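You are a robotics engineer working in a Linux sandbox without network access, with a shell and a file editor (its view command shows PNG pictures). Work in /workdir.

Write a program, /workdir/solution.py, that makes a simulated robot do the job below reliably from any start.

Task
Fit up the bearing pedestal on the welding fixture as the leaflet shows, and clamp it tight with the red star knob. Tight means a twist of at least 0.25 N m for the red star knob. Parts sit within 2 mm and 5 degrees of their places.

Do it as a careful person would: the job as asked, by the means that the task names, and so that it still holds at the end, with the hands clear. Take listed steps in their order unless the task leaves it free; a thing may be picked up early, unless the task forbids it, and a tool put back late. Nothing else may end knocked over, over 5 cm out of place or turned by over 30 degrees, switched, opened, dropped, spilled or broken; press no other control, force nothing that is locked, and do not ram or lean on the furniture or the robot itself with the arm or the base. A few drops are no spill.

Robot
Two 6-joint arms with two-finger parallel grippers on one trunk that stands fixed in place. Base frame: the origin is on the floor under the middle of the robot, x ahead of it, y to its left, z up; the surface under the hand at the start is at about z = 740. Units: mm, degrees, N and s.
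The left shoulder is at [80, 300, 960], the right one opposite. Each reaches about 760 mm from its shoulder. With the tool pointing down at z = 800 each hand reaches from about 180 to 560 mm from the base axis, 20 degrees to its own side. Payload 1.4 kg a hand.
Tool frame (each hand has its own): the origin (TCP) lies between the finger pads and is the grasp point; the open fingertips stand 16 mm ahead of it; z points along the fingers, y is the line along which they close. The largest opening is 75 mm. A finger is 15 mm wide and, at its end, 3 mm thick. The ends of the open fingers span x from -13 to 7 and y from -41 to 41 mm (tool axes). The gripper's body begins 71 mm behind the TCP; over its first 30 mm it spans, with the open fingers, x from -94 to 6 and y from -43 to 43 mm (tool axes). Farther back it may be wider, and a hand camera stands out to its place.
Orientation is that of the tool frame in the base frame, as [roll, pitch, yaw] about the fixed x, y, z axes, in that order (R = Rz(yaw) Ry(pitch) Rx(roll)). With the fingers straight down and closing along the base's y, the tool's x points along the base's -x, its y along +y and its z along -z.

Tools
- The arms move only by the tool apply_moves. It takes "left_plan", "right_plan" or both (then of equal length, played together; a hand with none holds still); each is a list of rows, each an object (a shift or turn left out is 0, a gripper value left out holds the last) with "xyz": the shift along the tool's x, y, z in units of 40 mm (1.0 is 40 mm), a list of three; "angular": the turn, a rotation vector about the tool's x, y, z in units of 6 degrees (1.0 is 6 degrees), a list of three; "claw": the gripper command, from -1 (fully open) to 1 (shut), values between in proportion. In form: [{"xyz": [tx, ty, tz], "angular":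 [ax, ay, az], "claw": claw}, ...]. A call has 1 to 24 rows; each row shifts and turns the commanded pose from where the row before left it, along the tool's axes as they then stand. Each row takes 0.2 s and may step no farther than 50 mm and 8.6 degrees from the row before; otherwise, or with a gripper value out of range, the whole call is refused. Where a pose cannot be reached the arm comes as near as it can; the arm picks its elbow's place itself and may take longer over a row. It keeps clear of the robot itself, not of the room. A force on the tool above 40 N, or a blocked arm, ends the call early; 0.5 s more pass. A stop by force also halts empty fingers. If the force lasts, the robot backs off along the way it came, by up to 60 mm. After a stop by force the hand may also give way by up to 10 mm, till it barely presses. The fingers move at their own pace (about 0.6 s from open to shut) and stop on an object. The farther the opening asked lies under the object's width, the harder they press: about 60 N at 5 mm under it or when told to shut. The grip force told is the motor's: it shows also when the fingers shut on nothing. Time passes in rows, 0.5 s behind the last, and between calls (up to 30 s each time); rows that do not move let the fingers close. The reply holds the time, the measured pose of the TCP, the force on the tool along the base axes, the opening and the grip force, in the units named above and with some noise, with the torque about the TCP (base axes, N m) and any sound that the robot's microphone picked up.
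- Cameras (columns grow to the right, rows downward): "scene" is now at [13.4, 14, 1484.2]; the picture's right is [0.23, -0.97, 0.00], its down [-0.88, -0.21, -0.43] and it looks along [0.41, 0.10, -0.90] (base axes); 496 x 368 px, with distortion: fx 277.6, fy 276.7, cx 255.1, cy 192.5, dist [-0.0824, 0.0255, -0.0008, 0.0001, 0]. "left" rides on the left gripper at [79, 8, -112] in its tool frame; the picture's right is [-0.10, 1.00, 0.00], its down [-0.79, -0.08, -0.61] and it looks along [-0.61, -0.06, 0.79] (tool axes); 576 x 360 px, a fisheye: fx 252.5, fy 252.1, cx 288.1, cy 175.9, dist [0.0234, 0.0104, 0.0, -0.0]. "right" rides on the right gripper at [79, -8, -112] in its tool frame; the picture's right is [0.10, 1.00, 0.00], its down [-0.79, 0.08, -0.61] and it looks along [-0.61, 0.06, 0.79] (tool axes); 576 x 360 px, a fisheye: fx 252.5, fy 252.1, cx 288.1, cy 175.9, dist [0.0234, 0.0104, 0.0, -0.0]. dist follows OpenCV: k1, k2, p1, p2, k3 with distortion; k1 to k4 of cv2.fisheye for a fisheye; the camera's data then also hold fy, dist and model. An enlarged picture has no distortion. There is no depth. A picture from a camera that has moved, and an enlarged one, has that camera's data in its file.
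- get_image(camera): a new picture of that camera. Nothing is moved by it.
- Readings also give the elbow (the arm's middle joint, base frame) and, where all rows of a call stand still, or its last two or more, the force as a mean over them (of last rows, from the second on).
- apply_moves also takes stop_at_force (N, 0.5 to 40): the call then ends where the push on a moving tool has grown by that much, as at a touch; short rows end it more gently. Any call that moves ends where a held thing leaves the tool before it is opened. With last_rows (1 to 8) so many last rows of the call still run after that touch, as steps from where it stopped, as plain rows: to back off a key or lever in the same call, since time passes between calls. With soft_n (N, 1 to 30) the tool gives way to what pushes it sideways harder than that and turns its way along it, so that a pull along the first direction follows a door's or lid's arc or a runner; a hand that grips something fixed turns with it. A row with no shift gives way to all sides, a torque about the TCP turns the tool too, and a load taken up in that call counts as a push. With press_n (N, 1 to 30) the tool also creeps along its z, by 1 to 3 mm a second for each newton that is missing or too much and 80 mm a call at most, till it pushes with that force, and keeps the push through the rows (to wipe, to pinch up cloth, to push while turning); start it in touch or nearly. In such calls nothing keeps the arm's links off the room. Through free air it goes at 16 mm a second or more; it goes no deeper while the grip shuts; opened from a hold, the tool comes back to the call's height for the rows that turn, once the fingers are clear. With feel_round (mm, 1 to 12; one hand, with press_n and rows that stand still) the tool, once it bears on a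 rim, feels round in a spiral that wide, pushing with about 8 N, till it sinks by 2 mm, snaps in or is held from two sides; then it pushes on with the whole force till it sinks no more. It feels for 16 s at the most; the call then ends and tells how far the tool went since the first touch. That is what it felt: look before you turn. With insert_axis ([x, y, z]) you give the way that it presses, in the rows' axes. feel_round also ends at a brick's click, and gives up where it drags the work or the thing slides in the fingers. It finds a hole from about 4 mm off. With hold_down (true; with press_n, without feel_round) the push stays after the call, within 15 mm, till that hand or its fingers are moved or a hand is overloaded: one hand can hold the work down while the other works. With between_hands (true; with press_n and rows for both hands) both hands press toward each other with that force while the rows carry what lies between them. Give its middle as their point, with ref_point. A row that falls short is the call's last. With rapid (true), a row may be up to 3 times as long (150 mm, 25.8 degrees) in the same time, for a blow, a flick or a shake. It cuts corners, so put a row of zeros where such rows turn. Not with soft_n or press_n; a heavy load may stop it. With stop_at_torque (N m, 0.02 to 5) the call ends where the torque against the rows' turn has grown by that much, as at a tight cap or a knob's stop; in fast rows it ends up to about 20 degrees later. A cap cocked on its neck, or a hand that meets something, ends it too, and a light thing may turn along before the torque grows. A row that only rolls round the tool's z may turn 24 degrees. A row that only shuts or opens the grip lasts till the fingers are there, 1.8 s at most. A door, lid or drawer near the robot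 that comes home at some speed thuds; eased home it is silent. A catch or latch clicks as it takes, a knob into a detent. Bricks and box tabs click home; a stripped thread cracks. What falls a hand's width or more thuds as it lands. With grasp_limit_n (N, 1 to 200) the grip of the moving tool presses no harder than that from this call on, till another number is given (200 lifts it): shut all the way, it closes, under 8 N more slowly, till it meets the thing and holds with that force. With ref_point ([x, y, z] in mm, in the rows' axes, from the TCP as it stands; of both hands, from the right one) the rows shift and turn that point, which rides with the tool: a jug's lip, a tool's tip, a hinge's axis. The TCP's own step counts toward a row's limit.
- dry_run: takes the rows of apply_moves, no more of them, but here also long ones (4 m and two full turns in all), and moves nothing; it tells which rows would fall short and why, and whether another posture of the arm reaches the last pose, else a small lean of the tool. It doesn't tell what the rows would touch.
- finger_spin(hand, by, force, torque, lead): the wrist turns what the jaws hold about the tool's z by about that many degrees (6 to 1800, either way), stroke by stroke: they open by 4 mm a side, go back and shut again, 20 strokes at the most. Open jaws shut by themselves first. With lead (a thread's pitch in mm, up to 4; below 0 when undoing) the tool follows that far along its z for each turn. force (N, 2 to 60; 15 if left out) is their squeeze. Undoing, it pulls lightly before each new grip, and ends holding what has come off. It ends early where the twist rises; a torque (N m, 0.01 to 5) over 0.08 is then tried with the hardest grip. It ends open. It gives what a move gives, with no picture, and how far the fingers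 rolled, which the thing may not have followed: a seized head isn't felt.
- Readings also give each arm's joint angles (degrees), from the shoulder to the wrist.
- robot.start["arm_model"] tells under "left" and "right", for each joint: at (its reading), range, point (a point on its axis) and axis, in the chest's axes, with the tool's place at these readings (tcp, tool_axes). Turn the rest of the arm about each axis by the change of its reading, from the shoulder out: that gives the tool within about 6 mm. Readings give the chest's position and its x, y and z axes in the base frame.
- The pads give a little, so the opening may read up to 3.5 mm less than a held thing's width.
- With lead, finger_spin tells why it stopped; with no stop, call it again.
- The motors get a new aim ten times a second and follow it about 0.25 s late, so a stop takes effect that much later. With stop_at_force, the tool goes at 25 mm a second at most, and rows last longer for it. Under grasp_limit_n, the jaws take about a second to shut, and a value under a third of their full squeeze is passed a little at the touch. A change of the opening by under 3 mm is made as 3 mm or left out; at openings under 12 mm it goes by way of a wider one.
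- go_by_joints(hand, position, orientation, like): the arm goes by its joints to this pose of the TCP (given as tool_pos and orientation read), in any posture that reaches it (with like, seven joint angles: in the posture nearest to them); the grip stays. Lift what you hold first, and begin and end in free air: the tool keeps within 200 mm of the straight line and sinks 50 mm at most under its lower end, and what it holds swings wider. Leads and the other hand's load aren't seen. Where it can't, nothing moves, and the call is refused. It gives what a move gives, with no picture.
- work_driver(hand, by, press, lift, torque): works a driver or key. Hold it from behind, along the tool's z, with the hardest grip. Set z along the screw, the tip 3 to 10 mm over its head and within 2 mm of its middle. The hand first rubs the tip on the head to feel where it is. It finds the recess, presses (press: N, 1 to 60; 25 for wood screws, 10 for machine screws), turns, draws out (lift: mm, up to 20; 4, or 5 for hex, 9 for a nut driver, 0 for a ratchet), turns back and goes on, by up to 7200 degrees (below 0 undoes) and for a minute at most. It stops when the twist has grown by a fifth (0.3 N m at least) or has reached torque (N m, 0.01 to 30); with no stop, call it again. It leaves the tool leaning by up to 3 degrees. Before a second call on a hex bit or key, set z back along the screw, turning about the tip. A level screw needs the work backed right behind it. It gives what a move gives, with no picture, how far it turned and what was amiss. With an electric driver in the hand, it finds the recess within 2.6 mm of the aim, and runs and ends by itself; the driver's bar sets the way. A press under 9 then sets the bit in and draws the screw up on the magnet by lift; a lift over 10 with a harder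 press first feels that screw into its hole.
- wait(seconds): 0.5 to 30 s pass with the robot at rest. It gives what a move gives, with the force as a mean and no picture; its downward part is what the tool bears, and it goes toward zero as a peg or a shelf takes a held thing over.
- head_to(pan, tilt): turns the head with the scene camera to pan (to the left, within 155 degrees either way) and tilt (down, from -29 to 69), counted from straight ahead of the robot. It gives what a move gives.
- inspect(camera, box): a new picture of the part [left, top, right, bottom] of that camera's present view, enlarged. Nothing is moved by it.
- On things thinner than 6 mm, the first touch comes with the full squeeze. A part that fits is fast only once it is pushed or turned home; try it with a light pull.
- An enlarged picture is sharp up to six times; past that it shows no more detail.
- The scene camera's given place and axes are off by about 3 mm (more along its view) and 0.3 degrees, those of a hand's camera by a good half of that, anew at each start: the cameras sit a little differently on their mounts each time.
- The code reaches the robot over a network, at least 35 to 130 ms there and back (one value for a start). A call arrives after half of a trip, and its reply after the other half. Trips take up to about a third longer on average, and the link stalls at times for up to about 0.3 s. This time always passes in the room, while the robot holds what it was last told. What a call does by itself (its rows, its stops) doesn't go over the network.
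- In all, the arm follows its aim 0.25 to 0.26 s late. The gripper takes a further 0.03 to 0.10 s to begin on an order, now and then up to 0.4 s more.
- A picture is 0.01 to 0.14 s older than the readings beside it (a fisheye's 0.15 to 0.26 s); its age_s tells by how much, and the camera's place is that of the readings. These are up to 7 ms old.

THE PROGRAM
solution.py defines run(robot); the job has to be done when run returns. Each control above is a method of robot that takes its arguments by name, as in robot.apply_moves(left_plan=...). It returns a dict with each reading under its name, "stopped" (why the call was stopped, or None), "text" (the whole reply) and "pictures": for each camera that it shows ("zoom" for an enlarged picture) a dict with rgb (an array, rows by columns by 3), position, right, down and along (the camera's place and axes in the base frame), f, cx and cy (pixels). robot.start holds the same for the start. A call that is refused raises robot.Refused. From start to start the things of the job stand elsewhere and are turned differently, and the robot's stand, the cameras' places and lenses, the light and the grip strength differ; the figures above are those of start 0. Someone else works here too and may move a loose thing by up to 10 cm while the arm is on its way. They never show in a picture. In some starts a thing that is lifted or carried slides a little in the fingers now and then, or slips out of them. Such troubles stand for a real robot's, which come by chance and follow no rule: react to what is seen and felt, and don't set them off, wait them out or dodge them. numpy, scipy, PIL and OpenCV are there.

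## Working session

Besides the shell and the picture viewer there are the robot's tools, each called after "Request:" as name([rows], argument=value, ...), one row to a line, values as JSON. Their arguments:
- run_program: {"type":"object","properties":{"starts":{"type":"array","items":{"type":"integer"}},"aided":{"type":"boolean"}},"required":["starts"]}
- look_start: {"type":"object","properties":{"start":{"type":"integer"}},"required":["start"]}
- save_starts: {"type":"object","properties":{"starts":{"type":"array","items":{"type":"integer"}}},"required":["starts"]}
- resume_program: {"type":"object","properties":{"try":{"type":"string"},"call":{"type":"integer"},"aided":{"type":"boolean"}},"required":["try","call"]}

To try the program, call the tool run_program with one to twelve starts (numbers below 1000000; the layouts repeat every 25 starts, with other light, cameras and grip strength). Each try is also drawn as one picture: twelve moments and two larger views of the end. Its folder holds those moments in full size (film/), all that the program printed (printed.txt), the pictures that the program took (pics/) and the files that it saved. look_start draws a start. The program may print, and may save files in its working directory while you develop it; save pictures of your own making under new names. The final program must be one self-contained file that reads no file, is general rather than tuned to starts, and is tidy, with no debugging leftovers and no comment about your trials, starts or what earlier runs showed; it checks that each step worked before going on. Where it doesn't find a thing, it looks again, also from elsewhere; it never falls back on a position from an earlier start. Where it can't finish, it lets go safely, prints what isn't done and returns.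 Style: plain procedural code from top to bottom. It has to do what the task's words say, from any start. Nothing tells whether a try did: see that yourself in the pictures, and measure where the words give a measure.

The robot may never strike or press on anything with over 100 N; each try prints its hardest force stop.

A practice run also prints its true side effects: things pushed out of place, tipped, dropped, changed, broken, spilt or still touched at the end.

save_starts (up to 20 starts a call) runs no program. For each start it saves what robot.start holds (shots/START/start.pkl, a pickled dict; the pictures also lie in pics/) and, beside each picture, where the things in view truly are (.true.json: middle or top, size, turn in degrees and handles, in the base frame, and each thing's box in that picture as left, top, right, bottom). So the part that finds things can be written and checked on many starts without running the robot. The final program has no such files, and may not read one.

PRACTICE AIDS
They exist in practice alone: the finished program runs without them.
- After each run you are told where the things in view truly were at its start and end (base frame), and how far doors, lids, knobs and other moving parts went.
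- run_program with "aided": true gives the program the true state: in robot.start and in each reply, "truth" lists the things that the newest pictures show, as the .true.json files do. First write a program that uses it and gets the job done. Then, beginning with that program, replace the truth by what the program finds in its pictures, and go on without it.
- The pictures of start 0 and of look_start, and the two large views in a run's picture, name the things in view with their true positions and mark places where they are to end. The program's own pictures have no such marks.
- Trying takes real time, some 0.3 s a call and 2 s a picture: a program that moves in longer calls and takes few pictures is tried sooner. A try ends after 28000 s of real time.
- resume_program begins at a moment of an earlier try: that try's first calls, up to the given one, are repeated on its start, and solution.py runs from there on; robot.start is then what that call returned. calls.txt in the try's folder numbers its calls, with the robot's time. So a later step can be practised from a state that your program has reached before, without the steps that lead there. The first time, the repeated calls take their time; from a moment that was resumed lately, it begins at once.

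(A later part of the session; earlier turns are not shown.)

```bash
cd /workdir; ls runs/034_start60/film; python3 - <<'E'
import cv2,glob
fs=sorted(glob.glob('/workdir/runs/034_start60/film/*'))
ims=[cv2.imread(f) for f in fs]
print([i.shape for i in ims][-5:])
sel=[cv2.resize(i[40:300,200:496],None,fx=2,fy=2,interpolation=cv2.INTER_CUBIC) for i in ims[9:11]]
cv2.imwrite('/tmp/a.png',cv2.hconcat(sel))
E
```

```text
00_0s.png
01_34s.png
02_72s.png
03_102s.png
04_133s.png
05_171s.png
06_239s.png
07_300s.png
08_389s.png
09_495s.png
10_682s.png
11_782s.png
[(400, 640, 3), (400, 640, 3), (400, 640, 3), (400, 640, 3), (400, 640, 3)]
```

View /tmp/a.png

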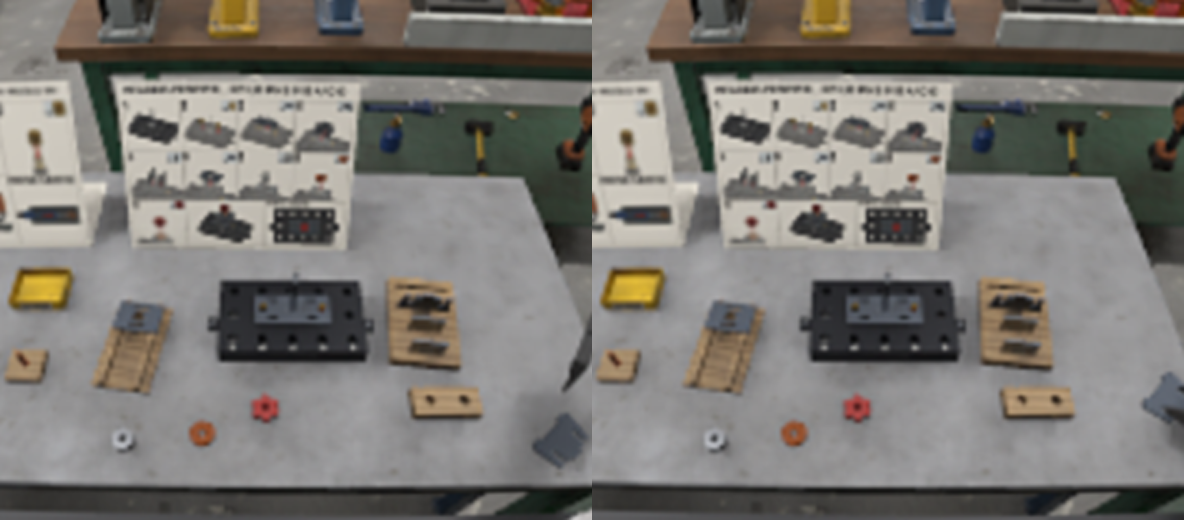

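```bash
cd /workdir; ls; ls dev; wc -l dev/*.py; cat build.sh
```

```text
build.sh
dev
dev_024
dev_025
dev_027
dev_030
dev_031
dev_033
pics
runs
shots
solution.py
start0
base.py
cases.py
dbg.py
edge.py
ev.sh
ev2.sh
find.py
geo.py
head.py
ins.py
job.py
kin.py
knob.py
layouts.py
lib.py
meas.py
models.py
mont.py
move.py
names.py
off.py
plan.py
pp.py
seek.py
show.sh
top.py
tr.py
track.py
vm.py
    39 dev/base.py
     6 dev/cases.py
    63 dev/dbg.py
   294 dev/edge.py
   120 dev/find.py
   111 dev/geo.py
     1 dev/head.py
    16 dev/ins.py
   225 dev/job.py
   102 dev/kin.py
   103 dev/knob.py
    17 dev/layouts.py
    11 dev/lib.py
    42 dev/meas.py
   100 dev/models.py
    17 dev/mont.py
   213 dev/move.py
    14 dev/names.py
    20 dev/off.py
   289 dev/plan.py
    14 dev/pp.py
   126 dev/seek.py
   118 dev/top.py
    10 dev/tr.py
   172 dev/track.py
    11 dev/vm.py
  2254 total
#!/bin/bash
# no argument: the clean file. With "dev" or a file: debug wrappers (and that file) appended.
cd /workdir/dev
python3 - "$1" <<'P'
import re,sys,os,ast
s=''.join(open(f'/workdir/dev/{f}.py').read().rstrip()+'\n\n\n' for f in 'head geo edge models kin track find plan move seek job knob top'.split()).strip()+'\n'
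a=sys.argv[1]
if a:
    s+=open('dbg.py').read()+(open(a).read() if os.path.exists(a) else '')
else:
    s=re.sub(r'(?m)^\s*?say\(.*\n','',s)
ast.parse(s)
open('/workdir/solution.py','w').write(s)
P
```

```bash
cd /workdir/dev; cat head.py geo.py edge.py models.py
```

```text
"""Fits up the bearing pedestal on the welding fixture and clamps it with the star knob."""
import functools
import itertools

import cv2
import numpy as np
from numpy.linalg import norm
from scipy.spatial.transform import Rotation


class Setback(Exception):
    """A step did not work out, and can be tried again."""


class Impasse(Exception):
    """The job cannot go on."""


# ---------------------------------------------------------------- poses


def turn(vector):
    """Rotation matrix of a rotation vector in degrees."""
    return cv2.Rodrigues(np.radians(np.array(vector, float)))[0]


def turn_vector(R):
    return Rotation.from_matrix(R).as_rotvec(degrees=True)


def pose(p=(0, 0, 0), R=np.eye(3)):
    T = np.eye(4)
    T[:3, :3] = R
    T[:3, 3] = p
    return T


def flat_pose(x, y, z, yaw=0.0):
    return pose((x, y, z), turn((0, 0, yaw)))


def inv(T):
    return pose(-T[:3, :3].T @ T[:3, 3], T[:3, :3].T)


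def carry(T, points):
    return np.asarray(points, float) @ T[:3, :3].T + T[:3, 3]


def nudged(T, step):
    """T shifted (mm) and turned (degrees) along and about its own axes."""
    return T @ pose(step[:3], turn(step[3:]))


def shifted(T, step):
    """T shifted and turned about its origin along the outer axes."""
    return pose(T[:3, 3] + step[:3], turn(step[3:]) @ T[:3, :3])


def raised(T, height):
    return pose((0, 0, height)) @ T


def gap(A, B):
    """Shift and turn from A to B in the outer frame."""
    return np.r_[B[:3, 3] - A[:3, 3], turn_vector(B[:3, :3] @ A[:3, :3].T)]


def yaw_of(T):
    return np.degrees(np.arctan2(T[1, 0], T[0, 0]))


def lean_of(T):
    return np.degrees(np.arccos(np.clip(T[2, 2], -1, 1)))


def unit(v):
    return v / (np.linalg.norm(v, axis=-1, keepdims=True) + 1e-12)


def in_batches(work, rows):
    """The arrays that work gives for these rows, made a few hundred rows at a time to spare memory."""
    return [np.concatenate(parts) for parts in zip(*map(work, np.array_split(rows, len(rows) // 300 + 1)))]


# ---------------------------------------------------------------- cameras


def camera_pose(pic):
    u, _, vt = np.linalg.svd(np.column_stack([pic["right"], pic["down"], pic["along"]]))
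    return pose(pic["position"], u @ vt)


def project(pic, P):
    """Pixels of points given in the camera's frame."""
    model = pic.get("model")
    if model == "fisheye":
        k = pic["dist"]
        r = np.hypot(P[..., 0], P[..., 1]) + 1e-9
        a = np.arctan2(r, P[..., 2])
        scale = a * (1 + k[0] * a**2 + k[1] * a**4 + k[2] * a**6 + k[3] * a**8) / r
        x, y = P[..., 0] * scale, P[..., 1] * scale
    else:
        z = np.maximum(P[..., 2], 1e-3)
        x, y = P[..., 0] / z, P[..., 1] / z
        if model == "radial":
            k1, k2, p1, p2, k3 = pic["dist"]
            s = np.minimum(x * x + y * y, 4.0)
            g = 1 + k1 * s + k2 * s**2 + k3 * s**3
            x, y = (x * g + 2 * p1 * x * y + p2 * (s + 2 * x * x),
                    y * g + 2 * p2 * x * y + p1 * (s + 2 * y * y))
    return np.stack([pic["f"] * x + pic["cx"], pic.get("fy", pic["f"]) * y + pic["cy"]], -1)
# ---------------------------------------------------------------- solids
# A model is a list of prisms. A prism holds its edges, with the normals of the
# two faces that meet there, and a raster of its cross-section for hiding.

RASTER = 4.0


def circle(r, x=0.0, y=0.0, n=48):
    a = np.arange(n) * 2 * np.pi / n
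    return np.column_stack([x + r * np.cos(a), y + r * np.sin(a)])


def oblong(w, d, x=0.0, y=0.0):
    return np.array([[-w, -d], [w, -d], [w, d], [-w, d]]) / 2 + (x, y)


def mirrored(half):
    """Closed outline from its right half, listed from the bottom up."""
    half = np.array(half, float)
    return np.vstack([half, half[::-1] * (-1, 1)])


def prism(outline, z0, z1, holes=(), tapered=None, frame=np.eye(4), rims=(1, 1), bores=True):
    core = outline if tapered is None else tapered
    edges = []
    for k, loop in enumerate([outline] + [h[::-1] for h in holes]):
        n = len(loop)
        low = np.column_stack([loop, np.full(n, z0)])
        top = np.column_stack([loop if k else core, np.full(n, z1)])
        side = unit(np.cross(np.roll(low, -1, 0) - low, top - low))
        before = np.roll(side, 1, 0)
        up = np.tile([0.0, 0.0, 1.0], (n, 1))
        sharp = np.ones((n, 1))
        if rims[1]:
            edges.append(np.hstack([top, np.roll(top, -1, 0), side, up, sharp]))
        if k == 0 or bores:
            if rims[0]:
                edges.append(np.hstack([low, np.roll(low, -1, 0), side, -up, sharp]))
            edges.append(np.hstack([low, top, side, before, (side * before).sum(1, keepdims=True) < 0.3]))
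    e = np.vstack(edges)
    R = frame[:3, :3]
    e = np.hstack([carry(frame, e[:, :3]), carry(frame, e[:, 3:6]), e[:, 6:9] @ R.T, e[:, 9:12] @ R.T, e[:, 12:]])
    lo, hi = core.min(0), core.max(0)
    section = np.zeros(np.ceil((hi - lo) * RASTER).astype(int)[::-1] + 2, np.uint8)
    cv2.fillPoly(section, [np.round((p - lo) * RASTER).astype(np.int32) for p in [core, *holes]], 1)
    section = cv2.erode(section, np.ones((3, 3)), borderValue=0)
    return dict(edges=e, into=inv(frame), lo=np.r_[lo, z0] + 0.15, hi=np.r_[hi, z1] - 0.15, section=section)


def placed(model, T):
    """The model moved by T."""
    R = T[:3, :3]
    moved = []
    for s in model:
        e = s["edges"]
        e = np.hstack([carry(T, e[:, :3]), carry(T, e[:, 3:6]), e[:, 6:9] @ R.T, e[:, 9:12] @ R.T, e[:, 12:]])
        moved.append(dict(s, edges=e, into=s["into"] @ inv(T)))
    return moved


def edge_points(model, spacing):
    """Points about so far apart along the model's sharp edges."""
    e = np.vstack([solid["edges"] for solid in model])
    e = e[e[:, 12] > 0]
    length = norm(e[:, 3:6] - e[:, :3], axis=1)
    total = np.cumsum(length)
    at = np.arange(0, total[-1], spacing)
    k = np.searchsorted(total, at)
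    return e[k, 3:6] + ((total[k] - at) / length[k])[:, None] * (e[k, :3] - e[k, 3:6])


def inside(solid, q):
    """Whether points, given in the solid's own frame, lie in its cross-section."""
    cell = np.round((q[..., :2] - solid["lo"][:2] + 0.15) * RASTER).astype(int)
    h, w = solid["section"].shape
    return solid["section"][np.clip(cell[..., 1], 0, h - 1), np.clip(cell[..., 0], 0, w - 1)] > 0


def hidden(solids, eye, points):
    out = np.zeros(len(points), bool)
    for s in solids:
        p = carry(s["into"], points)
        d = carry(s["into"], eye) - p + 1e-9
        a, b = (s["lo"] - p) / d, (s["hi"] - p) / d
        near = np.maximum(np.minimum(a, b).max(1), 0.0)
        far = np.minimum(np.maximum(a, b).min(1), 1.0)
        k = np.flatnonzero((near < far) & ~out)
        if len(k):
            t = near[k, None] + (far - near)[k, None] * np.linspace(0, 1, 20)
            out[k] = inside(s, p[k, None] + t[..., None] * d[k, None]).any(1)
    return out


def visible_edges(pic, model, seen_as, screens=(), spacing=5.0, margin=3):
    """Points on the model's visible edges, with the edges' directions.

    seen_as is the model's pose in the camera's frame; screens are solids in that frame."""
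    eye = inv(seen_as)[:3, 3]
    e = np.vstack([s["edges"] for s in model])
    view = unit(eye - (e[:, :3] + e[:, 3:6]) / 2)
    f1, f2 = (view * e[:, 6:9]).sum(1), (view * e[:, 9:12]).sum(1)
    ids = np.flatnonzero(np.where(e[:, 12] > 0, np.maximum(f1, f2) > 0, f1 * f2 < 0))
    a, b = e[ids, :3], e[ids, 3:6]
    length = norm(project(pic, carry(seen_as, a)) - project(pic, carry(seen_as, b)), axis=1)
    total = np.cumsum(np.minimum(length, 1500))
    at = np.arange(spacing / 2, total[-1], spacing)
    k = np.searchsorted(total, at)
    part = 1 - (total[k] - at) / np.minimum(length, 1500)[k]
    points, along = a[k] + part[:, None] * (b - a)[k], unit(b - a)[k]
    P = carry(seen_as, points)
    uv = project(pic, P)
    h, w = pic["rgb"].shape[:2]
    ok = (P[:, 2] > 10) & (uv > margin).all(1) & (uv < (w - 1 - margin, h - 1 - margin)).all(1)
    ok[ok] = ~hidden(model, eye, points[ok])
    ok[ok] = ~hidden(screens, np.zeros(3), P[ok])
    return points[ok], along[ok], ids[k][ok], part[ok]


# ---------------------------------------------------------------- fitting models to pictures


def tones(pic):
    """The picture, smoothed, on a scale where dark and bright edges count alike."""
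    if "tones" not in pic:
        pic["tones"] = cv2.GaussianBlur(np.sqrt(pic["rgb"] + np.float32(6)), (0, 0), 0.8)
    return pic["tones"]


def across(pic, seen_as, points, along):
    uv = project(pic, carry(seen_as, points))
    t = unit(project(pic, carry(seen_as, points + 0.1 * along)) - uv)
    return uv, np.column_stack([-t[:, 1], t[:, 0]])


def levers(pic, seen_as, points, uv, normal):
    """How far edge points move across their edges for a step of the pose."""
    moved = [project(pic, carry(nudged(seen_as, d), points)) - uv for d in 0.01 * np.eye(6)]
    return np.column_stack([(m * normal).sum(1) * 100 for m in moved])


def worth(J):
    """Weights under which the few edge points that alone fix some part of the pose count for more."""
    own = ((J @ np.linalg.inv(J.T @ J + np.eye(6))) * J).sum(1)
    return own + 0.5 * own.mean()


def edge_profile(pic, uv, normal, reach):
    """Strength of the step in tone at each whole pixel along the normals."""
    s = np.arange(-reach - 1, reach + 2, dtype=np.float32)
    tangent = normal[:, ::-1] * (1, -1)
    total = 0
    for side in (-2, 0, 2):
        at = ((uv + side * tangent)[:, None] + s[None, :, None] * normal[:, None]).astype(np.float32)
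        total = total + cv2.remap(tones(pic), at, None, cv2.INTER_LINEAR, borderMode=cv2.BORDER_REPLICATE)
    return norm(total[:, 2:] - total[:, :-2], axis=2) / 3


def nearest_edges(pic, uv, normal, reach, floor=0.35):
    """Offset to the likeliest picture edge along each normal, and its weight."""
    g = edge_profile(pic, uv, normal, reach + 1)
    left, mid, right = g[:, :-2], g[:, 1:-1], g[:, 2:]
    s = np.arange(-reach, reach + 1)
    peak = (mid >= left) & (mid > right) & (mid > floor)
    merit = peak * mid / (mid + 3 * floor) / (1 + (s / (0.6 * reach)) ** 2)
    i, k = np.arange(len(uv)), merit.argmax(1)
    bend = np.minimum(left[i, k] - 2 * mid[i, k] + right[i, k], -1e-6)
    offset = s[k] + np.clip(0.5 * (left[i, k] - right[i, k]) / bend, -0.5, 0.5)
    return offset, peak[i, k] * mid[i, k] / (mid[i, k] + 2 * floor)


def edge_maps(pic, slack):
    """For eight directions: how surely, in per cent, an edge of that direction lies within slack pixels."""
    if "sharp maps" not in pic:
        xx, xy, yy = np.zeros((3, *pic["rgb"].shape[:2]), np.float32)
        for channel in range(3):
            t = cv2.GaussianBlur(tones(pic)[..., channel], (0, 0), 0.6)
            gx, gy = cv2.Sobel(t, -1, 1, 0) / 4, cv2.Sobel(t, -1, 0, 1) / 4
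            xx, xy, yy = xx + gx * gx, xy + gx * gy, yy + gy * gy
        pic["sharp maps"] = []
        for a in np.arange(8) * np.pi / 8:
            c, s = float(np.cos(a)), float(np.sin(a))
            power = np.maximum(c * c * xx + 2 * c * s * xy + s * s * yy, 0)
            m = np.maximum(np.sqrt(power) - 2 * np.sqrt(np.maximum(xx + yy - power, 0)) - 0.25, 0)
            pic["sharp maps"].append(np.round(250 * m / (m + 0.5)).astype(np.uint8))
    if ("maps", slack) not in pic:
        disc, around = cv2.getStructuringElement(cv2.MORPH_ELLIPSE, (2 * slack - 1,) * 2), (8 * slack + 15,) * 2
        wide = (cv2.GaussianBlur(cv2.dilate(m, disc) / np.float32(2.5), (0, 0), 0.5 * slack + 0.3) for m in pic["sharp maps"])
        pic["maps", slack] = np.array([np.round(m - 0.6 * cv2.blur(m, around)).astype(np.int8) for m in wide])
    return pic["maps", slack]


def edge_score(maps, uv, normal, weights=None):
    """For each row of pixels, how well edges with these normals lie there."""
    way = np.round(np.arctan2(normal[..., 1], normal[..., 0]) * 8 / np.pi).astype(int) % 8
    u, v = np.round(uv).astype(int).transpose(2, 0, 1)
    _, h, w = maps.shape
    seen = (u >= 0) & (u < w) & (v >= 0) & (v < h)
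    return np.average(maps[way, v.clip(0, h - 1), u.clip(0, w - 1)] * seen, 1, weights) / 100


def try_steps(pic, slack, guess, steps, points, along, weights):
    """For each step from the guess: how well these edge points then lie on edges, and the pixels of a few of them."""
    R = guess[:3, :3] @ Rotation.from_rotvec(steps[:, 3:], degrees=True).as_matrix()
    P = points @ R.transpose(0, 2, 1) + carry(guess, steps[:, :3])[:, None]
    at = project(pic, P)
    t = project(pic, P + 0.1 * along @ R.transpose(0, 2, 1)) - at
    return edge_score(edge_maps(pic, slack), at, t[..., ::-1] * (-1, 1), weights), at[:, ::10].copy()


def search(pic, model, guess, spread, screens=(), keep=3):
    """The poses near guess that best lay the model's edges on the picture's.

    spread is the guess's covariance along and about the model's axes."""
    points, along, _, _ = visible_edges(pic, model, guess, screens)
    if len(points) < 12:
        return [guess]
    points, along = points[::len(points) // 200 + 1], along[::len(points) // 200 + 1]
    uv, normal = across(pic, guess, points, along)
    root = np.linalg.cholesky(spread + 1e-8 * np.eye(6))
    wander = max(norm(project(pic, carry(nudged(guess, r), points)) - uv, axis=1).mean() for r in root.T)
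    if wander < 1.5:
        return [guess]
    rng, weights = np.random.default_rng(0), worth(levers(pic, guess, points, uv, normal))
    z = rng.normal(size=(int(np.clip(200 * wander, 600, 4000)), 6)) * 1.3
    z[0] = 0
    for slack in [s for s in (10, 6, 3) if s < wander * 0.7] + [2, 1]:
        x = z @ root.T
        score, marks = in_batches(lambda steps: try_steps(pic, slack, guess, steps, points, along, weights), x)
        order = np.argsort(0.003 * (z * z).sum(1) - score)
        best = []
        while len(order) and len(best) < 12:
            best.append(order[0])
            order = order[norm(marks[order] - marks[order[0]], axis=2).mean(1) > 1.5 * slack]
        found = [nudged(guess, x[k]) for k in best[:keep]]
        sizes = rng.choice([0.3, 0.6, 1.2], size=(len(best), 120, 1)) * min(slack / wander, 0.6)
        sizes[:, 0] = 0
        z = (z[best][:, None] + sizes * rng.normal(size=(len(best), 120, 6))).reshape(-1, 6)
    return found


def step_between(A, B):
    """The step that nudges A into B."""
    D = inv(A) @ B
    return np.r_[D[:3, 3], turn_vector(D[:3, :3])]


def refine(pics, model, start, guess, spread, screens=(), reaches=(6, 4, 3, 2, 2)):
    """Fits the model to pictures taken from one place.

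    Returns its pose, the information that the edges gave on it, and the share of its edges found."""
    S, prior = start, np.linalg.inv(spread + 1e-8 * np.eye(6))
    info, share = np.zeros((6, 6)), 0.0
    for n, reach in enumerate(reaches):
        if n % 2 == 0:
            samples = [visible_edges(pic, model, S, screens, 4.0)[:2] for pic in pics]
        rows, misses, weights = [], [], []
        for pic, (points, along) in zip(pics, samples):
            if len(points):
                uv, normal = across(pic, S, points, along)
                offset, weight = nearest_edges(pic, uv, normal, reach)
                rows.append(levers(pic, S, points, uv, normal))
                misses.append(offset)
                weights.append(weight)
        if sum(map(len, misses)) < 12:
            return S, np.zeros((6, 6)), 0.0
        J, miss, weight = np.vstack(rows), np.concatenate(misses), np.concatenate(weights)
        pull, x = step_between(S, guess), np.zeros(6)
        for _ in range(6):
            w = weight / (1 + ((miss - J @ x) / (0.3 * reach)) ** 2) * min(1.0, 12 / np.sqrt(len(miss))) * 0.5
            info = (J.T * w) @ J
            x = np.linalg.solve(info + prior, (J.T * w) @ miss + prior @ pull)
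        S = nudged(S, x)
        share = np.average((weight > 0) & (np.abs(miss - J @ x) < 1.2), weights=worth(J))
    return S, info, share


def locate(pics, model, guess, spread, screens=()):
    """Searches the first picture for the model and refines the best finds on all."""
    fits = [refine(pics, model, S, guess, spread, screens) for S in search(pics[0], model, guess, spread, screens)]
    prior = np.linalg.inv(spread + 1e-8 * np.eye(6))
    return max(fits, key=lambda f: f[2] - 0.004 * step_between(guess, f[0]) @ prior @ step_between(guess, f[0]))


def adjoint(T):
    """Turns a step in the frame T into the same step in the outer frame."""
    R, (x, y, z) = T[:3, :3], T[:3, 3]
    lever = np.radians([[0, -z, y], [z, 0, -x], [-y, x, 0]])
    return np.block([[R, lever @ R], [np.zeros((3, 3)), R]])


def spread_of(shift, angle, about=np.eye(4)):
    """Covariance of a pose that may be off by these shifts and angles in the frame about."""
    A = adjoint(about) * np.r_[np.broadcast_to(shift, 3), np.broadcast_to(angle, 3)]
    return A @ A.T
# ---------------------------------------------------------------- the things
# Each has its origin in the middle of its underside, x along its length and z up.
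# The fixture's origin lies in its top face, with y pointing away from the robot.

TABLE = 740.0
FIXTURE_HEIGHT = 35.5
STUD_TOP = 106.8
UPRIGHT = pose(R=turn((90, 0, 0)))


def star(lobe_at, lobe, core, n=120):
    a = np.arange(n) * 2 * np.pi / n
    b = (a + np.pi / 6) % (np.pi / 3) - np.pi / 6
    chord = lobe**2 - (lobe_at * np.sin(b)) ** 2
    r = np.maximum(np.where(chord > 0, lobe_at * np.cos(b) + np.sqrt(np.abs(chord)), 0), core)
    return np.column_stack([r * np.cos(a), r * np.sin(a)])


GRID = [circle(8.3, x, y) for x in (-100, -50, 0, 50, 100) for y in (-50, 0, 50) if x or y]
FIXTURE = [prism(oblong(250, 149.6), -FIXTURE_HEIGHT, 0, GRID, bores=False, rims=(0, 1)),
           prism(circle(22.1), 0, 10), prism(circle(4.85, n=36), 10, STUD_TOP, rims=(0, 1))]
PIN = [prism(circle(7.8), 0, 16.6, rims=(1, 0)), prism(circle(12), 16.6, 26.3),
       prism(circle(6), 26.3, 39, rims=(1, 0)), prism(circle(6), 39, 44, tapered=circle(3.5), rims=(0, 1))]
FOOT = [prism(oblong(128, 58), 0, 6, [circle(7.2), circle(6.5, 50), circle(6.5, -50)]
              + [oblong(17.2, 7.2, x, y) for x in (-33, 33) for y in (-18, 18)])]
SIDE_PLATE = [prism(mirrored([(25, 5.5), (25, 0), (41, 0), (41, 5.5), (48, 5.5), (40, 53.5), (30.55, 53.5),
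                              (30.55, 29.3), (23.45, 29.3), (23.45, 53.5), (13, 53.5), (13, 59)]),
                    -3, 3, frame=UPRIGHT)]
WEB = [prism(mirrored([(14.5, 0), (14.5, 24.7), (21.5, 24.7), (21.5, 0), (29, 0), (29, 48)]), -3, 3, frame=UPRIGHT)]
TOP = [prism(oblong(80, 58), 0, 6, [circle(10.3), oblong(27.1, 7, 0, 18), oblong(27.1, 7, 0, -18)])]
BOSS = [prism(circle(9.2), 0, 0.8, [circle(6.2)], circle(10), rims=(1, 0)),
        prism(circle(10), 0.8, 5.5, [circle(5.55)], rims=(1, 0)),
        prism(circle(16.4), 5.5, 6.1, tapered=circle(17), rims=(1, 0)),
        prism(circle(17), 6.1, 20.9, [circle(5.55)], bores=False),
        prism(circle(17), 20.9, 21.5, [circle(6.2)], circle(16.4), rims=(0, 1), bores=False)]
PAD = [prism(circle(20), 0, 9.3), prism(circle(20), 9.3, 9.9, [circle(6.2)], circle(19.4), rims=(0, 1), bores=False)]
LOBES, LOBE_FACES = star(16.1, 7.2, 16.3), star(16.1, 5.7, 14.8)
KNOB = [prism(circle(10.4), 0, 0.6, [circle(6.2)], circle(11), rims=(1, 0)), prism(circle(11), 0.6, 11.8, rims=(1, 0)),
        prism(LOBE_FACES, 11.8, 13.3, tapered=LOBES, rims=(1, 0)), prism(LOBES, 13.3, 24.5),
        prism(LOBES, 24.5, 26, [circle(6.95)], LOBE_FACES, rims=(0, 1), bores=False)]
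RACK = [prism(oblong(120, 180), 0, 18.8, [oblong(98.8, 7.5, 0, 23), oblong(98.8, 7.5, 0, 69),
                                          oblong(61, 7.5, 0, -23), oblong(61, 7.5, 0, -69)], bores=False, rims=(0, 1))]
REST = [prism(oblong(100, 170), 0, 8, rims=(0, 1))] + [prism(oblong(10, 158, x), 8, 20, rims=(0, 1)) for x in (-31, 31)]
PIN_HOLDER = [prism(oblong(110, 50), 0, 22, [circle(8.7, -28.5), circle(8.7, 28.5)], bores=False)]
TIP_HOLDER = [prism(oblong(60, 60), 0, 15), prism(circle(5.5), 15, 49, tapered=circle(4))]
TRAY = [prism(oblong(100, 80), 0, 28)]

# What stands fixed on the bench with the fixture: its lugs, the welding gun and the leaning leaflets.
FITTINGS = ([prism(oblong(296, 26), -35, -22), prism(oblong(330, 80, -735, -90), -35, 120)]
            + [prism(oblong(1040, 300, -305, 338 + 12 * k), -35, 28 * k - 7) for k in range(10)])
# The plate that carries the arms, in the base frame, and the same with the berth that the hands give it.
STAND = [prism(oblong(400, 860, -38), 845, 868)]
STAND_BERTH = [prism(oblong(456, 900, -38), 845, 875)]

# Colours as log red/green, log green/blue and log brightness against the table, with their spread.
BLACK = (-0.02, -0.07, -0.95), (0.10, 0.10, 0.30)
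STEEL = (-0.06, -0.09, -0.45), (0.05, 0.06, 0.40)
GREY = (-0.02, -0.04, -0.80), (0.06, 0.07, 0.55)
WOOD = (0.15, 0.22, -0.10), (0.07, 0.09, 0.40)
BRASS = (0.23, 0.85, -0.45), (0.13, 0.35, 1.00)
COPPER = (0.45, 0.38, -0.50), (0.15, 0.17, 0.80)
RED = (0.75, 0.03, -0.70), (0.22, 0.13, 0.60)
YELLOW = (0.17, 1.05, 0.10), (0.12, 0.35, 0.60)

# Name: model, colour, and the turn about z after which it looks the same (0 if it is round).
THINGS = {
    "fixture": (FIXTURE, BLACK, 180), "rack": (RACK, WOOD, 360), "rest": (REST, STEEL, 360),
    "pin holder": (PIN_HOLDER, WOOD, 180), "tip holder": (TIP_HOLDER, WOOD, 90), "tray": (TRAY, YELLOW, 180),
    "first pin": (PIN, BRASS, 0), "second pin": (PIN, BRASS, 0), "foot plate": (FOOT, STEEL, 180),
    "first side plate": (SIDE_PLATE, STEEL, 180), "second side plate": (SIDE_PLATE, STEEL, 180),
    "first web": (WEB, STEEL, 180), "second web": (WEB, STEEL, 180), "top plate": (TOP, STEEL, 180),
    "boss": (BOSS, GREY, 0), "pad": (PAD, COPPER, 0), "knob": (KNOB, RED, 60),
}
MODEL, COLOUR, PERIOD = ({name: row[k] for name, row in THINGS.items()} for k in range(3))

# The ways in which each part can lie on a level top, upright first, and those in which a plate can lean on something.
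FLAT, ROLLED, TURNED_OVER = np.eye(4), pose(R=turn((90, 0, 0))), pose(R=turn((180, 0, 0)))
PIN_ATTITUDES = [pose(R=turn((angle, 0, 0))) for angle in (0, 75, 90)]
ATTITUDES = {
    "first pin": PIN_ATTITUDES, "second pin": PIN_ATTITUDES, "foot plate": [FLAT], "top plate": [FLAT],
    "first side plate": [FLAT, ROLLED], "second side plate": [FLAT, ROLLED], "first web": [FLAT, ROLLED],
    "second web": [FLAT, ROLLED], "boss": [FLAT, ROLLED, TURNED_OVER], "pad": [FLAT, ROLLED],
    "knob": [FLAT, pose(R=turn((51, 0, 0))), pose(R=turn((45, 0, 0)) @ turn((0, 0, 30))), ROLLED, TURNED_OVER],
}
LEANS = [pose(R=turn(angle * np.r_[axis, 0])) for axis in circle(1, n=8) for angle in (12, 25, 40, 55, 72)]

# Where the plates wait, in their holders' frames.
HOMES = {
    "rack": {"first side plate": pose((0, 69, 5)), "second side plate": pose((0, 23, 5)),
             "first web": pose((0, -23, 5)), "second web": pose((0, -69, 5))},
    "rest": {"foot plate": pose((0, -48, 20)), "top plate": pose((0, 48, 20))},
}

# The leaflet's steps in their order, with each part's seat in the fixture's frame.
SEATS = {
    "first pin": pose((-50, 0, -16.6)), "second pin": pose((50, 0, -16.6)), "foot plate": pose((0, 0, 10)),
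    "first side plate": pose((0, 18, 10.5)), "second side plate": pose((0, -18, 10.5)),
    "first web": flat_pose(-27, 0, 16, 90), "second web": flat_pose(27, 0, 16, 90),
    "top plate": pose((0, 0, 64)), "boss": pose((0, 0, 64.7)), "pad": pose((0, 0, 86.5)), "knob": pose((0, 0, 96.4)),
}
```

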